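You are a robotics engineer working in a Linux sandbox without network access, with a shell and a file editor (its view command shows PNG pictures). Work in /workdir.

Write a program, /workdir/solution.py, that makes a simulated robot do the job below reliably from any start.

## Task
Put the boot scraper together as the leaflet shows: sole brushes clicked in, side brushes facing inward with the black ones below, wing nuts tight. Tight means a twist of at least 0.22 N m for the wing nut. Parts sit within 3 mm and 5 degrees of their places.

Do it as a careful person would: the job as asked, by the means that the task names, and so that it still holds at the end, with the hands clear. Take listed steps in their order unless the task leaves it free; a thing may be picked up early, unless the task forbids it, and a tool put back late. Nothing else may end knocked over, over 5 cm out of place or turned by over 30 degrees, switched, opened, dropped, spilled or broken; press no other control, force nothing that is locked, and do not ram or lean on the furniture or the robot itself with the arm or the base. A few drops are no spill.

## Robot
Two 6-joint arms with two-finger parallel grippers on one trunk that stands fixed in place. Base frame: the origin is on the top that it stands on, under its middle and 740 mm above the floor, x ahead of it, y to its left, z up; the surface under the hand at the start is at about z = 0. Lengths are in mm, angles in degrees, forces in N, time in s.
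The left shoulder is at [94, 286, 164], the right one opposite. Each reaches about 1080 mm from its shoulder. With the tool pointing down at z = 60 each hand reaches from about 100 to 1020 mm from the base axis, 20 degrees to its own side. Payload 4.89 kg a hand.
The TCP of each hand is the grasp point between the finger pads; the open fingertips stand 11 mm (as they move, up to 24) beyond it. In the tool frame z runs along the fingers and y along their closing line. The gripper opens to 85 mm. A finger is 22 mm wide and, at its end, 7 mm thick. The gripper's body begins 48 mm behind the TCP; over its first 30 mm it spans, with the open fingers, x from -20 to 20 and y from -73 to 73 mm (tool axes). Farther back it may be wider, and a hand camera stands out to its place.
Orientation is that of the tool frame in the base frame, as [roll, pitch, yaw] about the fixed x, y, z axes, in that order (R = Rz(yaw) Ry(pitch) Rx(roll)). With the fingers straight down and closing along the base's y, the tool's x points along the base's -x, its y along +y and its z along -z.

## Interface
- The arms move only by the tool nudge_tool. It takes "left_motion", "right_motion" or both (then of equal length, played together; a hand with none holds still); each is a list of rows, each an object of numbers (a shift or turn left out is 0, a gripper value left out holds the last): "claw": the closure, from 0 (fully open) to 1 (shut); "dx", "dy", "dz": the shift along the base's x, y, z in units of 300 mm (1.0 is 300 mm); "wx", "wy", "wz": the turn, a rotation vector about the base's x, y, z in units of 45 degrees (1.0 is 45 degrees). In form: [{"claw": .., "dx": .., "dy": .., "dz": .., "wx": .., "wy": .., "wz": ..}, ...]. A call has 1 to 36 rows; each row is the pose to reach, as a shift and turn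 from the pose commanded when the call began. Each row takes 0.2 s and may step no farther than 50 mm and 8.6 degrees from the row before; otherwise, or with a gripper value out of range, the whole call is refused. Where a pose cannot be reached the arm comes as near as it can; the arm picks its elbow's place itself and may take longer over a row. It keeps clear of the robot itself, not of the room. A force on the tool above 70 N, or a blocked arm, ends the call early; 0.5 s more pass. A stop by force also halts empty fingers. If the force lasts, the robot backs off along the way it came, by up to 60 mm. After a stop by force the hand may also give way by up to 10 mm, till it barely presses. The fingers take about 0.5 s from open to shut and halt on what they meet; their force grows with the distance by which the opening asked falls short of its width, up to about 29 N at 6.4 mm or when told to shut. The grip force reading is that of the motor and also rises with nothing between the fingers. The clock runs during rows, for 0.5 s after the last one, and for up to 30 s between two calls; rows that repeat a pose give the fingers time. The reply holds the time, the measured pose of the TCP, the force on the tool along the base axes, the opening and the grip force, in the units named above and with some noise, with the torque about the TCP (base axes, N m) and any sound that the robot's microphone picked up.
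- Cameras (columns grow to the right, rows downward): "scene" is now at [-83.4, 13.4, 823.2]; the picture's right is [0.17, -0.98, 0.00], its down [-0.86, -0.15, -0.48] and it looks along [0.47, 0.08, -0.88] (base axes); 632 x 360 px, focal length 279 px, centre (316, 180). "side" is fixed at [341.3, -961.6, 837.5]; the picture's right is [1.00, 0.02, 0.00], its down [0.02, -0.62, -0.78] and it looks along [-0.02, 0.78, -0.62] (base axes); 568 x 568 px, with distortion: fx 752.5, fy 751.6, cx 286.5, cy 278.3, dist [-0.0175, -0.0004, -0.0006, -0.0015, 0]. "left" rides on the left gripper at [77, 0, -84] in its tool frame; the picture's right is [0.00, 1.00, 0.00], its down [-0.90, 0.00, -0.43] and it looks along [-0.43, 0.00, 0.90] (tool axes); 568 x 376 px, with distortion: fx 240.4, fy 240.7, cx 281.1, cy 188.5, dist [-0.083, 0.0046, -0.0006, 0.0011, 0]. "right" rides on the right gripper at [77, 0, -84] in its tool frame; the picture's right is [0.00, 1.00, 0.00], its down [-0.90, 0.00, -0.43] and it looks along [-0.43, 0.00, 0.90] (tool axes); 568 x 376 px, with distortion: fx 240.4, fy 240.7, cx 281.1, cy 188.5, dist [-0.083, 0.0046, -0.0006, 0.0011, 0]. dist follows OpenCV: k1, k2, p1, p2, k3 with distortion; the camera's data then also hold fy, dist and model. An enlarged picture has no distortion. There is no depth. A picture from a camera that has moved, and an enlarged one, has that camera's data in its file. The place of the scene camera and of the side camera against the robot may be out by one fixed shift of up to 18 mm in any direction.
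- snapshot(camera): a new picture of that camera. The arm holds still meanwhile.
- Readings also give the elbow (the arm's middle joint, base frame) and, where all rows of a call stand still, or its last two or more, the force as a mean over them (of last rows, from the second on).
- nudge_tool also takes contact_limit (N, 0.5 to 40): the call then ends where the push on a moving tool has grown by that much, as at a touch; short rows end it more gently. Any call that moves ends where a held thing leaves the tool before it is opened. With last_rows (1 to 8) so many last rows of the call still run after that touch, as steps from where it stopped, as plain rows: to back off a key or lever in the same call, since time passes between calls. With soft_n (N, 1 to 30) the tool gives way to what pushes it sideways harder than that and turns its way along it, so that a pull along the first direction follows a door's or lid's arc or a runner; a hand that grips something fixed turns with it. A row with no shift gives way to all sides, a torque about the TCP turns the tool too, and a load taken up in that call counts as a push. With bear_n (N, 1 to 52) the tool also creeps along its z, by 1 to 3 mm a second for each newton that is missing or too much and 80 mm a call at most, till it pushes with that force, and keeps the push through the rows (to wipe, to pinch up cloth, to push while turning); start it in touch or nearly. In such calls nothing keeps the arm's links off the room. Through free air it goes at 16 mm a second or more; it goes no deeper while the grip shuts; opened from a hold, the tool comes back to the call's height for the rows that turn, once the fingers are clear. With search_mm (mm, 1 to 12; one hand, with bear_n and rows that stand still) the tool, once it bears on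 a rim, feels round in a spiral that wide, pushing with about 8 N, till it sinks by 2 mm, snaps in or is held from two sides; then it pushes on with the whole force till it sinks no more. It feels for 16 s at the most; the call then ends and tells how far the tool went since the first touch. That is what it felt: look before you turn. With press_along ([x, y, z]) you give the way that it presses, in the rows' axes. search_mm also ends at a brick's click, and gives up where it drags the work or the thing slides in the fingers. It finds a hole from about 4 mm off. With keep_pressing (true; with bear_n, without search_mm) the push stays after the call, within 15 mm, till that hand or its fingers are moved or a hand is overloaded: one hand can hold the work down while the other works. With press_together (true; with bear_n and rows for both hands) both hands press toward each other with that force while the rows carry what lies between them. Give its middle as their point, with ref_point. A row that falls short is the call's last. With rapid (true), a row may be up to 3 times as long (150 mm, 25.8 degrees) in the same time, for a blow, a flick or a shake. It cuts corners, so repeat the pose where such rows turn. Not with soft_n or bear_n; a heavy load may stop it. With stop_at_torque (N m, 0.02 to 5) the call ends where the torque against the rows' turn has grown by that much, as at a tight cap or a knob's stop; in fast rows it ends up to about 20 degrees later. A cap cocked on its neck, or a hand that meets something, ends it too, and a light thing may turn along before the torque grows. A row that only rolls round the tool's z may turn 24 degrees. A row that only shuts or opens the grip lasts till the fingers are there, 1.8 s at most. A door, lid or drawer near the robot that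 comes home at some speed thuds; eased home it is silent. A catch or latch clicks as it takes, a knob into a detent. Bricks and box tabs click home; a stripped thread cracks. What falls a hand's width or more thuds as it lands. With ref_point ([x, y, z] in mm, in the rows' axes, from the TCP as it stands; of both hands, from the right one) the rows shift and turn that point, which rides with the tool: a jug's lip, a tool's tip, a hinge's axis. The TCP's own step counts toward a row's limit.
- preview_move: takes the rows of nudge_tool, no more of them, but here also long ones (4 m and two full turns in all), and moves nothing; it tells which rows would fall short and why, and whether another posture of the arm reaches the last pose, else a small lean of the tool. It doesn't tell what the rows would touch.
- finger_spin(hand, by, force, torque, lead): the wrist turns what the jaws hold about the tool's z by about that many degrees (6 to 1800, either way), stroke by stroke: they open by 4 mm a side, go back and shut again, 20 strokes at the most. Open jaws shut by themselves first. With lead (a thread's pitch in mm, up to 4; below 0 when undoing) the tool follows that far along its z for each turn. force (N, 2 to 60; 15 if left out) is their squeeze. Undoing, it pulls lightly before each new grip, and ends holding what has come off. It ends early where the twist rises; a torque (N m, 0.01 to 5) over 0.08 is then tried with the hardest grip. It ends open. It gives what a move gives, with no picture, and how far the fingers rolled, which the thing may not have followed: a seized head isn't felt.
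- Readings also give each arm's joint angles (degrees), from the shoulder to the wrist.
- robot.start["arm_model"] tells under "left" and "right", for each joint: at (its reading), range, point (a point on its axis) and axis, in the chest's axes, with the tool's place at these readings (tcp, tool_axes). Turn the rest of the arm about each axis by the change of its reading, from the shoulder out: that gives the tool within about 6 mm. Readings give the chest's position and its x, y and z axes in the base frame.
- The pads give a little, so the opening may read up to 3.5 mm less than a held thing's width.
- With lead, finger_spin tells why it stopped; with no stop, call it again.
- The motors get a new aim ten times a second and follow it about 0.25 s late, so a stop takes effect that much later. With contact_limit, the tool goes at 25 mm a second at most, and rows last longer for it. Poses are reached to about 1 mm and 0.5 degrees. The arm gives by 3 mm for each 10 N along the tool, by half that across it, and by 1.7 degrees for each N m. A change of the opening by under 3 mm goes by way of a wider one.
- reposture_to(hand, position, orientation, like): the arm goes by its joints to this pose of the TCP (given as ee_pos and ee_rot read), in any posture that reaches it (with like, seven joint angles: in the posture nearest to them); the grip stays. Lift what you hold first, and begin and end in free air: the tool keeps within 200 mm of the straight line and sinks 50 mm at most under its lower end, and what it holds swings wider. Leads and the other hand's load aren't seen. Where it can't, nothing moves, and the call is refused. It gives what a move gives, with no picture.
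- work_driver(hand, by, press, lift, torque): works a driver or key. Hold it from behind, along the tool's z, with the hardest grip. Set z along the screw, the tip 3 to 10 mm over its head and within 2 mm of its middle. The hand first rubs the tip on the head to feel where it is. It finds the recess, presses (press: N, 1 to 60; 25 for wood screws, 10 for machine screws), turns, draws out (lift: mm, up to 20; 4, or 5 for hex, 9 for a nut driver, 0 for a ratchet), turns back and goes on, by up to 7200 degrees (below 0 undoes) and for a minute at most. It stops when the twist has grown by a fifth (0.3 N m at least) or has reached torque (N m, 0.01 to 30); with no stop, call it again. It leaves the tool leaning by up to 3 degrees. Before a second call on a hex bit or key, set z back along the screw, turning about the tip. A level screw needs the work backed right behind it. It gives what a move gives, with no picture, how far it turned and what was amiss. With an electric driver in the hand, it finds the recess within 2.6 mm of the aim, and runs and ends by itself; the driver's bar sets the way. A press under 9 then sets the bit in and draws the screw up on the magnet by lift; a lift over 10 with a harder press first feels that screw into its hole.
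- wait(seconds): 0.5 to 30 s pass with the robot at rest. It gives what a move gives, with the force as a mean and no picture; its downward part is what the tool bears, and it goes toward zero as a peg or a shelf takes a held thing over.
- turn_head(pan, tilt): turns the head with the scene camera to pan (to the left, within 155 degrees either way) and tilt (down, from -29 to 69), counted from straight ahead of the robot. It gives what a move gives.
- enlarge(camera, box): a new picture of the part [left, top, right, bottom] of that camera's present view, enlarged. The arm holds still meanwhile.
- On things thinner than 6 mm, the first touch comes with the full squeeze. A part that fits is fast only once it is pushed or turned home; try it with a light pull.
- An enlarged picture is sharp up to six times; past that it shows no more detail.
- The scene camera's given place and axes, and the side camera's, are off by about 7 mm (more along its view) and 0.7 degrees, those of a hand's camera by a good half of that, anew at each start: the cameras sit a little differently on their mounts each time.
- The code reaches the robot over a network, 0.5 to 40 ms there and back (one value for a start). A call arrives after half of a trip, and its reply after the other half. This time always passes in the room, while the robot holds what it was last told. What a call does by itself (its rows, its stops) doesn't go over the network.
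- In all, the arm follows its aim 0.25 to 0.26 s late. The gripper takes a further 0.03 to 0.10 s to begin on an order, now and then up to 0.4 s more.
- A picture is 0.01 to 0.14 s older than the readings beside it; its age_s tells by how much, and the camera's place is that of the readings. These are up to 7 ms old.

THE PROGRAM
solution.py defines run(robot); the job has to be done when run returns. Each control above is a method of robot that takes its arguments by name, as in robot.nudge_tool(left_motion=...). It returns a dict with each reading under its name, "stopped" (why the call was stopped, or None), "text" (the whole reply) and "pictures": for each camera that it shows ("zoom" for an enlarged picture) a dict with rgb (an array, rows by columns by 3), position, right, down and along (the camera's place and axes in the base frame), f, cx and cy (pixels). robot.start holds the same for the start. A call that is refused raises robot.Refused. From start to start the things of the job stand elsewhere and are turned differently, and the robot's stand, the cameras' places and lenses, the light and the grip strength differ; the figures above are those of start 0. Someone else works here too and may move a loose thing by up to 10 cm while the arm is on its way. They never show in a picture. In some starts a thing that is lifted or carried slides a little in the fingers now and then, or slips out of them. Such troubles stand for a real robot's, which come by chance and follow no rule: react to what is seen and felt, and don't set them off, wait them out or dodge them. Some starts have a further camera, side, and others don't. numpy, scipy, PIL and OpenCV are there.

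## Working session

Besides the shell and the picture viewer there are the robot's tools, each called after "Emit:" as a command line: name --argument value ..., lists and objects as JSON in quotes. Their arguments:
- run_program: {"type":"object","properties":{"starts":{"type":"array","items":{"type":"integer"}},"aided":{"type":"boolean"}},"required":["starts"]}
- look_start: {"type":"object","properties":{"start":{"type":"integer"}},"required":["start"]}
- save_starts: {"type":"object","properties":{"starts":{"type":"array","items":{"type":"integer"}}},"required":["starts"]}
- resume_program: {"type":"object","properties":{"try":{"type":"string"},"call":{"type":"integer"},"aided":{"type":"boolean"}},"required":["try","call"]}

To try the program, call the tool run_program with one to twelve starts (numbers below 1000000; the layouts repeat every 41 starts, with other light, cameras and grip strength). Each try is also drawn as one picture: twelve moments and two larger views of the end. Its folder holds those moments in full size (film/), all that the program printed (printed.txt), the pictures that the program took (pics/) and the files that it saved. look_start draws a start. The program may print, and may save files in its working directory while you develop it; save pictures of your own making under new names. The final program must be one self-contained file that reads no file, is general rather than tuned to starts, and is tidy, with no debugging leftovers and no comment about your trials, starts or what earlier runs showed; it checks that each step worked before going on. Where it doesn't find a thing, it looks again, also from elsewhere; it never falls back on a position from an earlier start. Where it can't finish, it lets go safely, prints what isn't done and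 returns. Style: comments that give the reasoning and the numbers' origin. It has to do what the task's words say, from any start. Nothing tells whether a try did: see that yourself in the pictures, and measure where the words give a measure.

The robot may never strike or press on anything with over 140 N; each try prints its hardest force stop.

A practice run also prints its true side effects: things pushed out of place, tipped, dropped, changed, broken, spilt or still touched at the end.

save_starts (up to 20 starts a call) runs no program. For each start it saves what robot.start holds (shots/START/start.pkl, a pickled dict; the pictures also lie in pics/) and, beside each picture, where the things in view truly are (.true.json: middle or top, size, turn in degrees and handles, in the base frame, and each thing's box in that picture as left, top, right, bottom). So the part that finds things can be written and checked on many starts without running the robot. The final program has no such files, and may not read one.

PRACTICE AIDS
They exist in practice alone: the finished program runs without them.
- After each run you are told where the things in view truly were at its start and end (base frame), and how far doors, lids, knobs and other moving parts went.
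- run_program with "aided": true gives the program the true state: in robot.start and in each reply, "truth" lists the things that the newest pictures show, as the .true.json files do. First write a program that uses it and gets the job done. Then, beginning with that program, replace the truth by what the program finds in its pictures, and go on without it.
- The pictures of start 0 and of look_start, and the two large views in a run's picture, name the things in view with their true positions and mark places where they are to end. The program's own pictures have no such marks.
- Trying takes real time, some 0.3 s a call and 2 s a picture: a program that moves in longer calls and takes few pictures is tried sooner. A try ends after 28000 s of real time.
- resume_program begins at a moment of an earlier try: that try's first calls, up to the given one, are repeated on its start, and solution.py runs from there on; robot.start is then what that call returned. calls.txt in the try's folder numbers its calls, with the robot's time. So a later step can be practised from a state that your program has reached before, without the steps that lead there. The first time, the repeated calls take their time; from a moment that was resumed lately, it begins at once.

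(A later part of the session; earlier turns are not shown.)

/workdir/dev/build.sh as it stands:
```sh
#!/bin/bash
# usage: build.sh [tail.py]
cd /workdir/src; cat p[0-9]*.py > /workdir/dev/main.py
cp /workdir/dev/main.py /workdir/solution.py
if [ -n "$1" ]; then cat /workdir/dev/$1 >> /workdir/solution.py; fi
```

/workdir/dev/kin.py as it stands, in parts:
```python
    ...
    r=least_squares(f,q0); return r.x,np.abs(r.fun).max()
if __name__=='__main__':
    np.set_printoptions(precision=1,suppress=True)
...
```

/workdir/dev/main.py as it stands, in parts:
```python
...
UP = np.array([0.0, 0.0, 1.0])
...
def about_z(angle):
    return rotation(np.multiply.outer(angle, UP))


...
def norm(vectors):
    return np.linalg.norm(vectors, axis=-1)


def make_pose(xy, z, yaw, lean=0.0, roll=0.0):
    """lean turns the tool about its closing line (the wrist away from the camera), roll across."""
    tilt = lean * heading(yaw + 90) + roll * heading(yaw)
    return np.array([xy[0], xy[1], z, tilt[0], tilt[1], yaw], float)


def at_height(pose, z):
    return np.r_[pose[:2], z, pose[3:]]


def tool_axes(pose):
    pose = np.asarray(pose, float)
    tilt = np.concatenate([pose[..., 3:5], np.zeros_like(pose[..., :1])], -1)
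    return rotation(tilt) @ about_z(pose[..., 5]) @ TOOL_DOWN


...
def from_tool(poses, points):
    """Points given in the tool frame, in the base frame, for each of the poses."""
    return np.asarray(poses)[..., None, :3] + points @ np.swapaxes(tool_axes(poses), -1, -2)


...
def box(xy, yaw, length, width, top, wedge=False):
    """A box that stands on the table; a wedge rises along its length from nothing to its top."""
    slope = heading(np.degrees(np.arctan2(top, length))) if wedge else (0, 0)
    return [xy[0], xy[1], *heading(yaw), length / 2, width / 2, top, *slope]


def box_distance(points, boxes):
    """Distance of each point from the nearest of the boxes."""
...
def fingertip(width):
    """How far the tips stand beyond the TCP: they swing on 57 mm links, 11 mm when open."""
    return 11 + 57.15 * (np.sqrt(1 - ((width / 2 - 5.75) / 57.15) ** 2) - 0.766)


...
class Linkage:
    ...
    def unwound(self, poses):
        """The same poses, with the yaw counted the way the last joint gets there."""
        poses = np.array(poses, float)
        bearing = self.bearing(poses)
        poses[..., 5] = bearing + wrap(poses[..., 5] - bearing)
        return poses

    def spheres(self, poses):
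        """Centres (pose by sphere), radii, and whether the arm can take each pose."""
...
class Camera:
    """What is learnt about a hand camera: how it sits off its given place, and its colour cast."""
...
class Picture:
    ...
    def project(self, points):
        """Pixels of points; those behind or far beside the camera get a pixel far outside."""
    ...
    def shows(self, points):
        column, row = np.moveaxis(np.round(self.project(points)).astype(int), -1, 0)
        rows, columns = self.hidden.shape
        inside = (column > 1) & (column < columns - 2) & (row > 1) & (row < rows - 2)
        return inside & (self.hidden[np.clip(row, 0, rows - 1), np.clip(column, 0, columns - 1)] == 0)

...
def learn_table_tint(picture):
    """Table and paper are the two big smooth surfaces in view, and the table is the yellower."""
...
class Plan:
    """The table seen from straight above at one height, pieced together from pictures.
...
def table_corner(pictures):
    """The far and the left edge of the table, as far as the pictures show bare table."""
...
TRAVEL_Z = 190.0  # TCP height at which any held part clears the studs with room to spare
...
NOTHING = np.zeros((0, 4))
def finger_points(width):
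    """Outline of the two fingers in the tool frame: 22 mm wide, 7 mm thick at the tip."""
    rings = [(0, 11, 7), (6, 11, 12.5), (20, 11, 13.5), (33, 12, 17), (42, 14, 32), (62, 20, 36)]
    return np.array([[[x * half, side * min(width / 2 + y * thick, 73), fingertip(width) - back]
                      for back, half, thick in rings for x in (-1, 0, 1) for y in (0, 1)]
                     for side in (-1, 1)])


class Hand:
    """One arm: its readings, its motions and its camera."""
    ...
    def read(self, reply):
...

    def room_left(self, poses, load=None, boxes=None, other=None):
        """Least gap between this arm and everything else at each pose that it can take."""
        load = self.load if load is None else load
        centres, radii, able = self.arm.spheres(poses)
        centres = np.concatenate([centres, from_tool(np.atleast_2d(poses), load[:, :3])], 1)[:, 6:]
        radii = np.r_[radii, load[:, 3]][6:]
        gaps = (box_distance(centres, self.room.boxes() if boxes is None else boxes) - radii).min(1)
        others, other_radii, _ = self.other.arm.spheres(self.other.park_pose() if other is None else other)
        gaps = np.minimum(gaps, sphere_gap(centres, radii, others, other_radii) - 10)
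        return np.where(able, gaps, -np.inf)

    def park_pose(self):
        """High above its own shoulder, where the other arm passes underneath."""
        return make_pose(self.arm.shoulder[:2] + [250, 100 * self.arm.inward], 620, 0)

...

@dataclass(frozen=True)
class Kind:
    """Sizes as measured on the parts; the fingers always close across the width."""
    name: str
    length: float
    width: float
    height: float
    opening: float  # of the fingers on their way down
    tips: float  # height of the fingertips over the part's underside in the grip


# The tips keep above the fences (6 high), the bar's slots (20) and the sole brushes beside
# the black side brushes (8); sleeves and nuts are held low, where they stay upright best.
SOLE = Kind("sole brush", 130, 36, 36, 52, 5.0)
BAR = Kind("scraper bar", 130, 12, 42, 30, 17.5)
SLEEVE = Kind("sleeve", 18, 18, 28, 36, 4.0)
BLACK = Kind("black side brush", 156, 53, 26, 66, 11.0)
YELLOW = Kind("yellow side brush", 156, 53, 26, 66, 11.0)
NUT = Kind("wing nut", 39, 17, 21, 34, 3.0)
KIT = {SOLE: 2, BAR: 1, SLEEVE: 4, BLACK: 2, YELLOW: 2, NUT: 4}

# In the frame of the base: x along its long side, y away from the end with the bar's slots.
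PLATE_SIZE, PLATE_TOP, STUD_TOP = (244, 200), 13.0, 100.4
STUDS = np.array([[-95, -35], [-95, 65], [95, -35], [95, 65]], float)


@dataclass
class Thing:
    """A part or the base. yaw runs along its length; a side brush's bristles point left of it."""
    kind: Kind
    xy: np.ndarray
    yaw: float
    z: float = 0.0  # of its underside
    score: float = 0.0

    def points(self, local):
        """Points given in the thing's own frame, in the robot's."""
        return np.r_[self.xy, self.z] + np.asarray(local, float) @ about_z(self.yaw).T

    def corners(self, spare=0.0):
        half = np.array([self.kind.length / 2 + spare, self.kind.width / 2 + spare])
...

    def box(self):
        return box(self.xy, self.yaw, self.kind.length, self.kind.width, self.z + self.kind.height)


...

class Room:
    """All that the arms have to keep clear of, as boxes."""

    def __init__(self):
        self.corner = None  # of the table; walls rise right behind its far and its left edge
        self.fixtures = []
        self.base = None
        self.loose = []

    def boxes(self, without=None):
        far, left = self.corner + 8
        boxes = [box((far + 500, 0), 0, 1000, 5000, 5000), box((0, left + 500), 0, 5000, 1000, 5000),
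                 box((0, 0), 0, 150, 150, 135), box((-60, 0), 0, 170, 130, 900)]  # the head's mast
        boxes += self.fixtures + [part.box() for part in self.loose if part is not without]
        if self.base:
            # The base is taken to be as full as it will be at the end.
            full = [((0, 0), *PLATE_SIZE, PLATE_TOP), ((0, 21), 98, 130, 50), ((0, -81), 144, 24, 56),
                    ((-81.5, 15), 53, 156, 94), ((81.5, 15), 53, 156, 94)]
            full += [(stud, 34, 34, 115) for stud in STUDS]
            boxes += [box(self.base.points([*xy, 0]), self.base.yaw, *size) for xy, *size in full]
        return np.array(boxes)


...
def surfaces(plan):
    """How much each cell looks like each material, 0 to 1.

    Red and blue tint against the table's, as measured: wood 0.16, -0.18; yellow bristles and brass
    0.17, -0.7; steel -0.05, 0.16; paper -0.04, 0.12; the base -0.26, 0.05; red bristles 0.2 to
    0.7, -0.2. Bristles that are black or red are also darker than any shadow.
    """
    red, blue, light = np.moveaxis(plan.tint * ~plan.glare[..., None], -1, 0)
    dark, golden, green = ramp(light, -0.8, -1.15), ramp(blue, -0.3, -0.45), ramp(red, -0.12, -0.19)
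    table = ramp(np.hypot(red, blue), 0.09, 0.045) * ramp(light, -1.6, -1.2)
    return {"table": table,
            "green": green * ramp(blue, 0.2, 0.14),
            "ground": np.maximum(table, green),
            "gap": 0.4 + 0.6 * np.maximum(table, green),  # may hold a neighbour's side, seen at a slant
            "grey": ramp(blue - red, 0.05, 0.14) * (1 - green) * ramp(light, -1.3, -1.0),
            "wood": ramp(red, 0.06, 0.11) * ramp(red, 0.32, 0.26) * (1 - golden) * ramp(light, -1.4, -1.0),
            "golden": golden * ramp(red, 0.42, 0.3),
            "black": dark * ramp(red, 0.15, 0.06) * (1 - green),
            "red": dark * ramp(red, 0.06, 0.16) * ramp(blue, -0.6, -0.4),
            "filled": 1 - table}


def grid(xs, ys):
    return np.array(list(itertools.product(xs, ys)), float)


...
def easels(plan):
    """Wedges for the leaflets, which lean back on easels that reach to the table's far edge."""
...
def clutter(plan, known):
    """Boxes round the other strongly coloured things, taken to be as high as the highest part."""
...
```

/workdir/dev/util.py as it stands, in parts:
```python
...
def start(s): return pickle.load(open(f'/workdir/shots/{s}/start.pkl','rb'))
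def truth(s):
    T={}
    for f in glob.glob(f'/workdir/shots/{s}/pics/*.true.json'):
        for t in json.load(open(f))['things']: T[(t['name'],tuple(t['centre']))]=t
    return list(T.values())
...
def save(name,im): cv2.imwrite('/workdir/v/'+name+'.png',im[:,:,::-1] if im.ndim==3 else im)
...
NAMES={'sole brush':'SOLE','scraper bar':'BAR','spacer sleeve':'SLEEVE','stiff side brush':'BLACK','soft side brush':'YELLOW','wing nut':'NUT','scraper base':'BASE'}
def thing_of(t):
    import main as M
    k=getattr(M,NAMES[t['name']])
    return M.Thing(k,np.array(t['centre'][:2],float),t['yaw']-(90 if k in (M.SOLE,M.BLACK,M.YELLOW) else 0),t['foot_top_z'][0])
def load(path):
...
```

View /workdir/v/a.png

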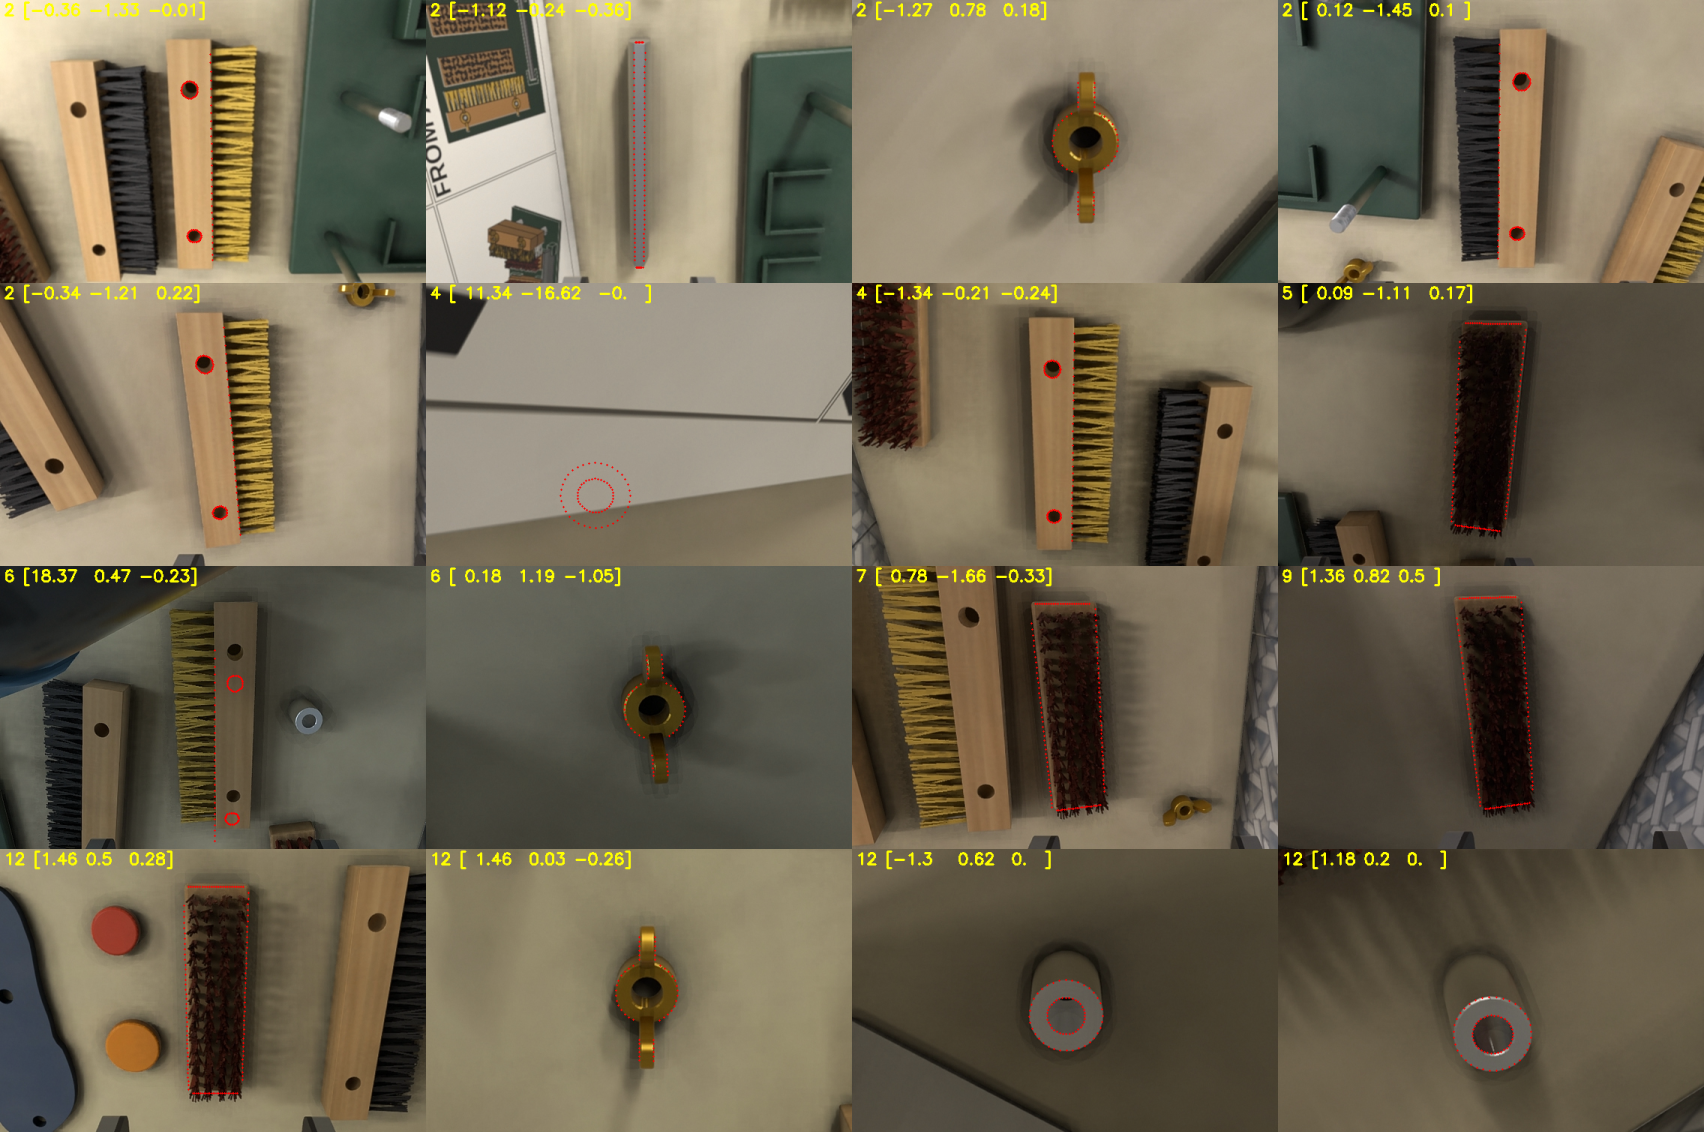

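```bash
cd /workdir/src; python3 - <<'E'
s=open('p6_find.py').read()
s=s.replace('''    red, blue, light = np.moveaxis(plan.tint * ~plan.glare[..., None], -1, 0)
''','''    bare = plan.tint[plan.seen & (norm(plan.tint[..., :2]) < 0.08) & (plan.tint[..., 2] > -1.2)]
    here = np.median(bare, 0) if len(bare) > 0.1 * plan.seen.size else 0  # the light differs from place to place
    red, blue, light = np.moveaxis((plan.tint - here) * ~plan.glare[..., None], -1, 0)
''')
open('p6_find.py','w').write(s)

s=open('p5_things.py').read()
a=s.index('class Room:')
s=s[:a]+'''@dataclass(frozen=True)
class Place:
    """Where a part belongs, in the frame of the base."""
    kind: Kind
    xy: tuple
    z: float
    yaws: tuple

    def on(self, base, yaw=None):
        yaw = self.yaws[0] if yaw is None else yaw
        return Thing(self.kind, base.points([*self.xy, 0])[:2], base.yaw + yaw, base.z + self.z)


ANY_YAW = tuple(range(0, 360, 15))
# The leaflet's steps. Each layer on the studs starts at the top of the one below.
STEPS = [[Place(SOLE, (x, 21), 13, (90, 270)) for x in (-31, 31)],
         [Place(BAR, (0, -81), 13, (0, 180))],
         [Place(SLEEVE, tuple(stud), 13, ANY_YAW) for stud in STUDS],
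         [Place(BLACK, (side * 81.5, 15), 41, (side * 90,)) for side in (-1, 1)],
         [Place(YELLOW, (side * 81.5, 15), 67, (side * 90,)) for side in (-1, 1)],
         [Place(NUT, tuple(stud), 93, ANY_YAW) for stud in STUDS]]


class Room:
    """All that the arms have to keep clear of, as boxes."""

    def __init__(self):
        self.corner = None  # of the table; walls rise right behind its far and its left edge
        self.fixtures = []
        self.clutter = []
        self.base = None
        self.filled = []  # the places that hold their part
        self.loose = []

    def furniture(self):
        far, left = self.corner + 10
        return [box((far + 500, 0), 0, 1000, 5000, 5000), box((0, left + 500), 0, 5000, 1000, 5000),
                box((0, 0), 0, 150, 150, 135), box((-60, 0), 0, 170, 130, 900),  # the head's mast
                *self.fixtures]

    def scraper(self):
        if self.base is None:
            return []
        shapes = [((0, 0), *PLATE_SIZE, PLATE_TOP), ((0, -81), 144, 24, 33)]  # plate and slots
        shapes += [(stud, 9, 9, STUD_TOP) for stud in STUDS]
        boxes = [box(self.base.points([*xy, 0]), self.base.yaw, *size) for xy, *size in shapes]
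        for place in self.filled:  # a nut may point any way
            boxes.append(place.on(self.base).box(NUT.length if place.kind is NUT else None))
        return boxes

    def boxes(self, without=None):
        return self.furniture() + self.scraper() + self.clutter + [
            part.box() for part in self.loose if part is not without]

'''
s=s.replace('''    def box(self):
        return box(self.xy, self.yaw, self.kind.length, self.kind.width, self.z + self.kind.height)''','''    def box(self, width=None):
        return box(self.xy, self.yaw, self.kind.length, width or self.kind.width, self.z + self.kind.height)''')
open('p5_things.py','w').write(s)
E
cat > p8_grip.py <<'E'

# ---------------------------------------------------------------- choosing grips

GRIP_GAP = 2.0  # least gap beside the fingers and the hand on the slow way down


@dataclass
class Grip:
    hand: Hand
    local: np.ndarray  # the hand's pose in the part's own frame
    opening: float
    cost: float = 0.0

    def pose(self, thing):
        tilt = about_z(thing.yaw)[:2, :2] @ self.local[3:5]
        return self.hand.arm.unwound(np.r_[thing.points(self.local[:3]), tilt, self.local[5] + thing.yaw])


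def grips(hand, kind, upright):
    """Ways to hold a part. To be fitted it is held upright at its middle, else any way will do."""
    yaws = ANY_YAW if kind is SLEEVE else (0, 180)
    shifts = (0,) if upright or kind.length < 100 else (0, -15, 15, -30, 30)
    leans = (0,) if upright else (0, -12, 12, -24, 24, -36, 36)
    for yaw, shift, lean in itertools.product(yaws, shifts, leans):
        # The fingers' lowest corner stays at the height that their tips have in an upright grip.
        tips = kind.tips + 11 * abs(np.sin(np.radians(lean)))
        middle = np.array([shift, 0, tips + 8])
        local = make_pose((0, 0), 0, yaw, lean)
        local[:3] = middle - (fingertip(kind.width) - 8) * tool_axes(local)[:, 2]
        for opening in (kind.opening, kind.width + 7):
            yield Grip(hand, local, opening, abs(lean) + abs(shift) + (kind.opening - opening))


def way_down_gap(hand, poses, opening, boxes):
    """Least gap round the arm and round the fingers on the way straight down to each pose."""
    poses = np.atleast_2d(poses)
    fingers = box_distance(from_tool(poses, finger_points(opening).reshape(-1, 3)), boxes).min(1)
    gaps = [fingers]
    for share in (0, 0.5, 1):
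        on_the_way = poses + share * np.outer(TRAVEL_Z - poses[:, 2], np.r_[UP, 0, 0, 0])
        gaps.append(hand.room_left(on_the_way, NOTHING, boxes, fingers=False))
    return np.min(gaps, 0)


def clear_grips(hand, part, upright):
    """The grips with which the hand gets at a part where it lies, the best first."""
    boxes, clear = hand.room.boxes(without=part), []
    for opening, group in itertools.groupby(sorted(grips(hand, part.kind, upright), key=lambda grip: grip.opening),
                                            lambda grip: grip.opening):
        group = list(group)
        gaps = way_down_gap(hand, [grip.pose(part) for grip in group], opening, boxes)
        clear += [replace(grip, cost=grip.cost + 5 * max(10 - gap, 0))
                  for grip, gap in zip(group, gaps) if gap >= GRIP_GAP]
    return sorted(clear, key=lambda grip: grip.cost)
E
python3 - <<'E'
s=open('/workdir/src/p4_hand.py').read()
s=s.replace('''    def room_left(self, poses, load=None, boxes=None, other=None):''','''    def room_left(self, poses, load=None, boxes=None, other=None, fingers=True):''')
s=s.replace('''        centres, radii, able = self.arm.spheres(poses)
        centres = np.concatenate(''','''        centres, radii, able = self.arm.spheres(poses)
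        if not fingers:
            centres, radii = centres[:, :-4], radii[:-4]
        centres = np.concatenate(''')
open('/workdir/src/p4_hand.py','w').write(s)
E
cd ../dev; ./build.sh; cat > mk_rooms.py <<'E'
from util import *
import main as M
cal=pickle.load(open('cal.pkl','rb')); R={}
for s in range(20):
    T=[]
    if s in cal:
        P,T,c=load(f'../data/look{s}.pkl'); c['left'].mount=cal[s][:6]; c['right'].mount=cal[s][6:]
        S=[p for p in P if p.meta['tag'].startswith('survey')]
    else:
        S=[]
        for q in (s,s+41,s+82):
            st=start(q)
            for side in ('left','right'):
                p=M.Picture(st['pictures'][side],M.Camera()); M.learn_table_tint(p); p.hidden[225:,:230]=1; p.hidden[225:,340:]=1; p.hidden[340:]=1; S.append(p)
            for t in truth(q):
                if t['name'] in NAMES:
                    t=thing_of(t)
                    if not any(o.kind is t.kind and np.linalg.norm(o.xy-t.xy)<10 for o in T): T.append(t)
    room=M.Room(); room.corner=M.table_corner(S); far,left=room.corner
    plan=M.Plan(S,(90,left-1250),room.corner-8,0,3.0); room.fixtures=M.easels(plan)
    room.base=[t for t in T if t.kind is M.BASE][0]; room.loose=[t for t in T if t.kind is not M.BASE]
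    room.clutter=M.clutter(plan,room.boxes()) if s in cal else []
    print(s,room.corner,len(T),np.round(np.array(room.fixtures)[::2,[0,1,5]].ravel()),room.base.xy,room.base.yaw)
    R[s]=dict(corner=room.corner,fixtures=room.fixtures,clutter=room.clutter,things=[(t.kind.name,t.xy,t.yaw) for t in T])
pickle.dump(R,open('rooms.pkl','wb'))
E
python3 mk_rooms.py
cat >> util.py <<'E'
def world(s):
    import main as M
    d=pickle.load(open('/workdir/dev/rooms.pkl','rb'))[s]; room=M.Room(); room.corner,room.fixtures,room.clutter=d['corner'],d['fixtures'],d['clutter']
    K={k.name:k for k in list(M.KIT)+[M.BASE]}; T=[M.Thing(K[n],xy,yaw) for n,xy,yaw in d['things']]
    room.base=[t for t in T if t.kind is M.BASE][0]; room.loose=[t for t in T if t.kind is not M.BASE]
    class R: pass
    R.start=start(s); R.start.setdefault('text','')
    L,Rr=M.Hand(R,'left',room),M.Hand(R,'right',room); L.other,Rr.other=Rr,L
    return room,(L,Rr)
E
cat > t11.py <<'E'
from util import *
import main as M,time
np.set_printoptions(precision=0,suppress=True,linewidth=170)
for s in range(20):
    room,H=world(s); t0=time.time(); out=[]
    for step in M.STEPS:
        k=step[0].kind
        for pl in step:
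            ok=''
            for h in H:
                g=next(M.grips(h,k,True)); poses=[g.pose(pl.on(room.base,y+f)) for y in pl.yaws for f in (0,180)]
                gap=M.way_down_gap(h,poses,k.width,room.furniture()); ok+=h.side[0] if (gap>5).all() else h.side[0].upper() if (gap>5).any() else ''
            if ok!='lr' and k in(M.NUT,M.SOLE,M.BAR,M.BLACK): out.append('%s:%s'%(k.name.split()[0][:3],ok))
        room.filled+=step[:-1]
        for p in [p for p in room.loose if p.kind is k]:
            up=[M.clear_grips(h,p,True) for h in H]
            if not any(up):
                an=[M.clear_grips(h,p,False) for h in H]
                out.append('[%s %s %.0f stage %s]'%(k.name,p.xy,p.yaw,[round(a[0].cost) if a else None for a in an]))
            elif min(u[0].cost for u in up if u)>25: out.append('(%s %.0f)'%(k.name,min(u[0].cost for u in up if u)))
        room.filled+=step[-1:]; room.loose=[p for p in room.loose if p.kind is not k]
    print(s,room.corner,' '.join(out))
E
python3 t11.py
```

```text
0 [688. 584.] 16 [ 582. -657.  213.  576.  126.  213.] [263. 124.] -90.0
1 [736. 736.] 16 [ 634. -508.  213.  628.  275.  213.] [279. 276.] -95.0
2 [736. 536.] 16 [ 630. -708.  213.  628.   75.  213.] [316.  83.] -89.0
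3 [736. 836.] 16 [ 630. -402.  213.  628.  372.  213.] [309. 378.] -88.0
4 [740. 736.] 16 [ 634. -508.  213.  618.  275.  213.] [325. 280.] -90.0
5 [736. 736.] 16 [ 634. -505.  213.  628.  275.  213.] [354. 284.] -90.0
6 [736. 536.] 16 [ 630. -705.  213.  628.   78.  213.] [297.  68.] -90.0
7 [736. 536.] 16 [ 634. -699.  213.  628.   75.  213.] [242.  85.] -15.0
8 [728. 536.] 16 [ 630. -771.  213.  628.   78.  213.] [304.  86.] 7.0
9 [688. 584.] 16 [ 582. -660.  213.  576.  126.  213.] [260. 125.] -89.0
10 [740. 532.] 16 [630.  71. 213.] [317.  87.] -89.0
11 [688. 584.] 16 [ 582. -711.  213.  576.  123.  216.] [275. 130.] -90.0
12 [736. 736.] 16 [ 634. -493.  213.  624.  281.  213.] [302. 278.] -91.0
13 [736. 532.] 16 [ 636. -772.  213.  624.   68.  213.] [287.  76.] -94.0
14 [736. 536.] 16 [ 634. -699.  213.  609.   60.  213.] [250.  89.] -1.0
15 [692. 588.] 16 [ 586. -704.  213.  582.  124.  213.] [261. 136.] -94.0
16 [736. 636.] 16 [ 634. -605.  213.  598.  181.  213.] [299. 174.] 172.0
17 [736. 536.] 16 [ 634. -705.  213.  622.   87.  213.] [303.  83.] -88.0
18 [736. 836.] 16 [ 630. -408.  213.  628.  369.  213.] [285. 388.] -96.0
19 [744. 536.] 16 [602. 112. 214.] [304.  70.] -87.0
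0 [688. 584.] scr:r (sleeve 49) [black side brush [271. 364.] -124 stage [12, None]] [yellow side brush [521. 453.] 80 stage [12, 39]] win:LR win:LR win:LR win:LR [wing nut [441. 511.] 24 stage [24, None]]
1 [736. 736.] sol:L sol:Lr [sole brush [144. 613.] -123 stage [12, None]] scr: bla:l [yellow side brush [316. 104.] 0 stage [None, None]] win: win:LR win:LR win:LR
2 [736. 536.] [sole brush [248. 438.] -131 stage [None, None]] [sleeve [615. 374.] 40 stage [12, 50]] [sleeve [611. 451.] 27 stage [24, 36]] [sleeve [ 581. -172.] 74 stage [12, 12]] (black side brush 45) (black side brush 46) (yellow side brush 28) win:LR win:LR win:LR win:LR (wing nut 25) [wing nut [341. 487.] -101 stage [24, 58]]
3 [736. 836.] sol:l sol:L [sole brush [423. 776.] -158 stage [24, None]] scr: [sleeve [255. 781.] 41 stage [12, None]] bla:l bla:L win: win:L win:L win:LR [wing nut [123. 612.] -24 stage [12, None]] [wing nut [634. 100.] -83 stage [12, 12]]
4 [740. 736.] sol:Lr sol:Lr [sole brush [412. 683.] -12 stage [None, None]] scr:l [sleeve [612. 530.] -18 stage [19, None]] [sleeve [202. 569.] -156 stage [12, None]] [black side brush [296. 494.] -3 stage [12, None]] win:L win:LR win:LR win:LR [wing nut [459. 435.] -72 stage [12, None]] [wing nut [560.  27.] 52 stage [18, 18]]
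5 [736. 736.] sol:Lr sol:Lr [sole brush [208. 559.] -186 stage [24, None]] (sole brush 34) scr:l [sleeve [221. 694.] 126 stage [23, None]] [black side brush [349. 454.] -176 stage [None, None]] (yellow side brush 26) win:L win:L win:LR win:LR [wing nut [570. 658.] 24 stage [12, None]]
6 [736. 536.] [sole brush [390. 433.] -171 stage [42, None]] [sole brush [ 238. -279.] -188 stage [59, 27]] [sleeve [232. 421.] -100 stage [40, 60]] [yellow side brush [240. 358.] -179 stage [12, 35]] win:R win:LR win:LR win:LR
7 [736. 536.] sol:r (sole brush 33) [sole brush [ 249. -290.] -181 stage [84, 42]] [sleeve [ 667. -200.] 138 stage [24, 12]] bla:R win:R win:R win:LR win:LR [wing nut [395. 489.] 104 stage [36, 36]] [wing nut [584. 397.] 147 stage [47, None]] (wing nut 44) (wing nut 30)
8 [728. 536.] [sole brush [407. 505.] -10 stage [None, None]] [sole brush [ 220. -283.] -169 stage [30, 12]] [sleeve [451. 423.] 174 stage [12, 12]] bla:r win:LR win:R win:LR win:LR [wing nut [538. 457.] 5 stage [None, None]] (wing nut 38)
9 [688. 584.] [sole brush [549. 467.] -153 stage [24, 51]] [sole brush [ 298. -235.] -180 stage [70, 70]] scr:r [yellow side brush [280. 457.] -209 stage [12, 36]] (yellow side brush 43) win:LR win:LR win:LR win:LR [wing nut [396. 492.] 130 stage [12, None]]
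10 [740. 532.] [sole brush [320. 465.] -181 stage [None, None]] scr:r (sleeve 34) (black side brush 33) [yellow side brush [242. 371.] -166 stage [27, 62]] win:LR win:LR win:LR win:LR [wing nut [462. -52.] 59 stage [28, 28]]
11 [688. 584.] [sole brush [265. 503.] -132 stage [41, None]] (sleeve 38) [sleeve [571. 384.] 16 stage [42, None]] [black side brush [222. 313.] -183 stage [43, 59]] [yellow side brush [275. 391.] -180 stage [12, 30]] win:LR win:LR win:LR win:LR [wing nut [507. 514.] 83 stage [24, None]]
12 [736. 736.] sol:L sol:Lr scr:l [sleeve [607. 527.] -129 stage [24, None]] bla:l (black side brush 42) win:L win:LR win:LR win:LR [wing nut [253. 696.] -96 stage [None, None]] [wing nut [615.   8.] -172 stage [34, 34]]
13 [736. 532.] (sole brush 33) scr:r [sleeve [484. 458.] 64 stage [24, 24]] (yellow side brush 38) win:R win:LR win:LR win:LR [wing nut [649. 354.] 161 stage [None, None]] [wing nut [377. 487.] 154 stage [None, None]]
14 [736. 536.] sol:r [sole brush [265. 467.] 26 stage [None, None]] bla:r win:R win:R win:LR win:LR (wing nut 37)
15 [692. 588.] (sole brush 37) scr:r [black side brush [275. 308.] -180 stage [57, 69]] [yellow side brush [282. -37.] -2 stage [None, None]] win:LR win:LR win:LR win:LR [wing nut [484. 488.] 109 stage [12, None]]
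16 [736. 636.] [sole brush [251. 553.] -50 stage [24, None]] scr:Lr [sleeve [367. 604.] 27 stage [24, None]] [yellow side brush [298. 431.] 1 stage [12, None]] win:LR win:LR win:LR win:LR [wing nut [ 615. -108.] 5 stage [52, 52]]
17 [736. 536.] [sole brush [611. 413.] -56 stage [27, None]] scr:r (scraper bar 30) [sleeve [275. 449.] 108 stage [16, 50]] [sleeve [ 559. -171.] 78 stage [12, 12]] win:LR win:LR win:LR win:LR [wing nut [370. 465.] 79 stage [24, 24]] [wing nut [ 221. -320.] 53 stage [82, 82]]
18 [736. 836.] sol:l sol:l scr: bla: bla:L (black side brush 39) win: win:L win:L win:LR [wing nut [325. 800.] 104 stage [24, None]]
19 [744. 536.] [sole brush [475. 438.] -165 stage [51, 39]] [sole brush [ 216. -276.] -165 stage [24, 12]] [sleeve [235. 445.] 122 stage [24, 36]] [yellow side brush [260. 335.] -178 stage [12, 24]] win:R win:LR win:LR win:LR (wing nut 31)
```

```bash
cd /workdir/dev; cat > t12.py <<'E'
from util import *
import main as M,time
np.set_printoptions(precision=0,suppress=True,linewidth=170)
def why(h,pose,opening,boxes):
    out=[]
    for z in (pose[2],190):
        p=M.at_height(pose,z); c,r,able=h.arm.spheres(p); c=c[0]
        d=np.array([M.box_distance(c[6:-4],[b])-r[6:-4] for b in boxes]); i,j=np.unravel_index(d.argmin(),d.shape)
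        o,orr,_=h.other.arm.spheres(h.other.park_pose()); g=np.linalg.norm(c[6:-4,None]-o[0],axis=-1)-r[6:-4,None]-orr-10; a,b=np.unravel_index(g.argmin(),g.shape)
        s=np.linalg.norm(c[29:,None]-c[:16],axis=-1)-r[29:,None]-r[:16]; e,f=np.unravel_index(s.argmin(),s.shape)
        out.append('%s box%d/s%d %.0f'%('' if able[0] else 'UNABLE',i,j+6,d.min())+(' oth s%d/%d %.0f'%(a+6,b,g.min()) if g.min()<10 else '')+(' self s%d/%d %.0f'%(e+29,f,s.min()) if s.min()<10 else ''))
    f=np.array([M.box_distance(M.from_tool(pose,M.finger_points(opening).reshape(-1,3)),[b]).min() for b in boxes])
    return '%s yaw%.0f: '%(h.side,pose[5])+' | '.join(out)+' fing box%d %.1f'%(f.argmin(),f.min())
if __name__=='__main__':
  for s,st,i in ((1,1,0),(3,1,0),(18,1,0),(18,3,0),(18,3,1),(18,5,0),(1,5,0)):
    room,H=world(s); pl=M.STEPS[st][i]; print(s,pl.kind.name,pl.on(room.base).xy)
    for h in H:
        g=next(M.grips(h,pl.kind,True))
        for f in (0,180): print('    ',why(h,g.pose(pl.on(room.base,pl.yaws[0]+f)),pl.kind.width,room.furniture()))
  for s,xy in ((1,(316,104)),(2,(248,438)),(4,(412,683)),(5,(349,454)),(8,(407,505)),(8,(538,457)),(12,(253,696)),(13,(649,354)),(14,(265,467)),(15,(282,-37))):
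    room,H=world(s); p=min(room.loose,key=lambda t:np.linalg.norm(t.xy-xy)); print(s,p.kind.name,p.xy,p.yaw,room.corner)
    room.loose=[q for q in room.loose if list(M.KIT).index(q.kind)>=list(M.KIT).index(p.kind)]
    for h in H:
        for g in list(M.grips(h,p.kind,True))[1::2]: print('    ',why(h,g.pose(p),g.opening,room.boxes(p)))
E
python3 t12.py
```

```text
1 scraper bar [198. 283.]
     left yaw-95: UNABLE box2/s6 157 self s42/5 9 |  box2/s6 157 fing box2 207.7
     left yaw85: UNABLE box2/s38 147 self s43/5 9 |  box2/s6 157 fing box2 207.7
     right yaw-95:  box3/s18 -7 oth s42/5 -23 |  box3/s18 33 fing box2 207.7
     right yaw85:  box3/s18 -7 oth s43/5 -23 |  box3/s18 33 fing box2 207.7
3 scraper bar [228. 375.]
     left yaw-88: UNABLE box3/s18 -37 self s42/4 -13 |  box3/s18 -37 fing box6 264.5
     left yaw92: UNABLE box3/s18 -37 self s43/4 -13 |  box3/s18 -37 fing box6 264.5
     right yaw-88:  box3/s18 -40 |  box3/s18 -43 fing box6 264.5
     right yaw92:  box3/s18 -40 |  box3/s18 -43 fing box6 264.5
18 scraper bar [204. 396.]
     left yaw-96: UNABLE box3/s17 -60 self s39/5 -72 | UNABLE box3/s17 -60 self s46/4 -30 fing box6 283.0
     left yaw84: UNABLE box3/s17 -60 self s38/5 -62 | UNABLE box3/s17 -60 self s47/4 -30 fing box6 283.0
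     right yaw-96:  box3/s18 -50 oth s42/3 -1 |  box3/s18 -56 fing box6 283.0
     right yaw84:  box3/s18 -50 oth s43/3 -1 |  box3/s18 -56 fing box6 283.0
18 black side brush [308. 467.]
     left yaw174:  box3/s18 44 |  box3/s18 1 fing box6 207.5
     left yaw-6:  box3/s18 44 |  box3/s18 1 fing box6 207.5
     right yaw174: UNABLE box3/s13 -11 | UNABLE box3/s13 -13 fing box6 207.5
     right yaw-6: UNABLE box3/s13 -11 | UNABLE box3/s13 -13 fing box6 207.5
18 black side brush [291. 305.]
     left yaw-6:  box3/s18 131 |  box3/s18 132 fing box6 224.5
     left yaw174: UNABLE box3/s18 131 | UNABLE box3/s18 132 fing box6 224.5
     right yaw-6:  box3/s18 -10 |  box3/s18 1 fing box6 224.5
     right yaw174:  box3/s18 -10 |  box3/s18 1 fing box6 224.5
18 wing nut [260. 486.]
     left yaw-96:  box3/s18 -55 |  box3/s18 -60 fing box6 261.2
     left yaw84:  box3/s18 -55 |  box3/s18 -60 fing box6 261.2
     right yaw-96: UNABLE box3/s13 -31 | UNABLE box3/s13 -31 fing box6 261.2
     right yaw84: UNABLE box3/s13 -31 | UNABLE box3/s13 -31 fing box6 261.2
1 wing nut [252. 374.]
     left yaw-95:  box3/s18 4 |  box3/s18 4 fing box6 267.6
     left yaw85:  box3/s18 4 |  box3/s18 4 fing box6 267.6
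     right yaw-95:  box3/s18 -34 |  box3/s18 -36 fing box6 267.6
     right yaw85:  box3/s18 -34 |  box3/s18 -36 fing box6 267.6
1 yellow side brush [316. 104.] 0.0 [736. 736.]
     left yaw-0:  box13/s43 3 |  box13/s43 152 fing box13 1.1
     left yaw-180:  box13/s42 3 |  box13/s42 152 fing box13 1.1
     right yaw0:  box13/s43 3 |  box3/s18 122 fing box13 1.1
     right yaw180:  box13/s42 3 |  box3/s18 122 fing box13 1.1
2 sole brush [248. 438.] -131.0 [736. 536.]
     left yaw229: UNABLE box3/s18 -43 self s29/2 -15 | UNABLE box3/s18 -60 fing box27 51.1
     left yaw49: UNABLE box3/s18 -43 self s38/5 -26 |  box3/s18 -60 fing box27 51.1
     right yaw229:  box3/s18 -24 | UNABLE box3/s13 -23 fing box27 51.1
     right yaw49:  box3/s18 -24 | UNABLE box3/s13 -23 fing box27 51.1
4 sole brush [412. 683.] -12.0 [740. 736.]
     left yaw-12:  box1/s43 -12 |  box1/s43 -12 fing box1 2.6
     left yaw168:  box1/s42 -12 |  box1/s42 -12 fing box1 2.6
     right yaw-12: UNABLE box1/s43 -12 | UNABLE box1/s43 -12 fing box1 2.6
     right yaw168: UNABLE box1/s42 -12 | UNABLE box1/s42 -12 fing box1 2.6
5 black side brush [349. 454.] -176.0 [736. 736.]
     left yaw184:  box10/s43 14 |  box3/s18 49 fing box8 7.3
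     left yaw4:  box10/s42 14 |  box3/s18 49 fing box8 7.3
     right yaw184: UNABLE box3/s12 4 | UNABLE box3/s13 2 fing box8 7.3
     right yaw4: UNABLE box3/s12 4 | UNABLE box3/s13 2 fing box8 7.3
8 sole brush [407. 505.] -10.0 [728. 536.]
     left yaw-10:  box1/s29 -44 |  box1/s29 -44 fing box1 0.0
     left yaw170:  box1/s29 -44 |  box1/s29 -44 fing box1 0.0
     right yaw-10: UNABLE box1/s43 -24 | UNABLE box1/s43 -24 fing box1 0.0
     right yaw170: UNABLE box1/s42 -24 | UNABLE box1/s42 -24 fing box1 0.0
8 wing nut [538. 457.] 5.0 [728. 536.]
     left yaw5:  box1/s29 -44 |  box1/s29 -44 fing box1 39.4
     left yaw185:  box1/s29 -44 |  box1/s29 -44 fing box1 39.4
     right yaw5: UNABLE box1/s43 13 | UNABLE box1/s43 13 fing box1 39.4
     right yaw185: UNABLE box1/s42 13 | UNABLE box1/s42 13 fing box1 39.4
12 wing nut [253. 696.] -96.0 [736. 736.]
     left yaw-96: UNABLE box1/s38 -27 | UNABLE box1/s38 -27 fing box1 25.1
     left yaw84:  box1/s39 -25 |  box1/s39 -25 fing box1 25.1
     right yaw-96: UNABLE box3/s13 -52 | UNABLE box3/s18 -48 fing box1 25.1
     right yaw84: UNABLE box3/s13 -52 | UNABLE box3/s18 -48 fing box1 25.1
13 wing nut [649. 354.] 161.0 [736. 532.]
     left yaw161:  box0/s38 -8 |  box0/s38 -8 fing box6 21.1
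     left yaw-19:  box6/s42 -0 |  box1/s29 10 fing box6 21.1
     right yaw161: UNABLE box6/s29 -10 | UNABLE box0/s38 -8 fing box6 21.1
     right yaw-19: UNABLE box6/s29 -10 | UNABLE box0/s29 20 fing box6 21.1
14 sole brush [265. 467.] 26.0 [736. 536.]
     left yaw26: UNABLE box3/s18 8 self s29/2 -1 |  box3/s18 -56 fing box1 18.6
     left yaw206: UNABLE box3/s18 8 self s29/2 -1 |  box3/s18 -56 fing box1 18.6
     right yaw26: UNABLE box3/s13 -27 | UNABLE box3/s13 -27 fing box1 18.6
     right yaw206: UNABLE box3/s13 -27 | UNABLE box3/s13 -27 fing box1 18.6
15 yellow side brush [282. -37.] -2.0 [692. 588.]
     left yaw-2:  box13/s43 15 |  box3/s32 141 fing box8 8.3
     left yaw-182:  box13/s42 15 |  box3/s32 141 fing box8 8.3
     right yaw-2:  box13/s43 15 |  box3/s32 138 fing box8 8.3
     right yaw178:  box13/s42 15 |  box3/s32 138 fing box8 8.3
```

```bash
cd /workdir/dev; cat sweep.py | head -40; cat > t9.py <<'E'
from util import *
import main as M
ims=[]
for s in (3,18,1):
    P,T,c=load(f'../data/look{s}.pkl')
    L=[p for p in P if p.meta['tag'] in('survey','base','look')]
    L.sort(key=lambda p:-p.shows(np.array([[-60,0,z] for z in range(0,600,30)])).sum())
    for p in L[:2]:
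        im=p.rgb.copy()
        for z in range(0,901,100):
            cv2.polylines(im,[p.project(np.array([[-145,-65,z],[25,-65,z],[25,65,z],[-145,65,z]])).astype(np.int32)],True,(255,0,0),1)
        ims.append(im)
save('a',grid(ims,3))
E
python3 t9.py; ls ../runs/013_start3/film
```

```text
from util import *
import sys
def warp(pic,axis,val,us,zs):
    U,Z=np.meshgrid(us,zs)
    P=np.c_[U.ravel(),np.full(U.size,val),Z.ravel()] if axis=='y' else np.c_[np.full(U.size,val),U.ravel(),Z.ravel()]
    uv=project(pic,P).reshape(*U.shape,2).astype(np.float32)
    g=cv2.remap(pic['rgb'],uv[...,0],uv[...,1],cv2.INTER_LINEAR).mean(2)
    m=(uv[...,0]>2)&(uv[...,0]<pic['rgb'].shape[1]-3)&(uv[...,1]>2)&(uv[...,1]<pic['rgb'].shape[0]-3)
    g=np.log(g+10); g=cv2.GaussianBlur(g,(0,0),1.5)-cv2.GaussianBlur(g,(0,0),6)
    return np.clip(g,-.1,.1),cv2.erode(m.astype(np.uint8),np.ones((9,9)))>0
for s,edge,far in ((0,595,700),(2,540,740),(6,535,730),(1,735,740),(12,735,740),(16,635,715),(17,540,740)):
    P=start(s)['pictures']
    out=[]
    for axis,a,b,rng,us in (('y','left','side',np.arange(edge-20,edge+250,4),np.arange(200,800,3.)),('y','left','scene',np.arange(edge-20,edge+250,4),np.arange(200,800,3.)),('x','left','right',np.arange(far-20,far+250,4),np.arange(-400,700,3.))):
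        sc=[]
        for v in rng:
            g1,m1=warp(P[a],axis,v,us,np.arange(0,350,3.)); g2,m2=warp(P[b],axis,v,us,np.arange(0,350,3.)); m=m1&m2
            sc.append(np.corrcoef(g1[m],g2[m])[0,1] if m.sum()>500 else 0)
        out.append((axis,b,int(rng[np.argmax(sc)]),round(max(sc),2)))
    print(s,edge,far,out)
00_0s.png
01_7s.png
02_21s.png
03_28s.png
04_40s.png
05_47s.png
06_59s.png
07_65s.png
08_76s.png
09_81s.png
10_92s.png
11_94s.png
```

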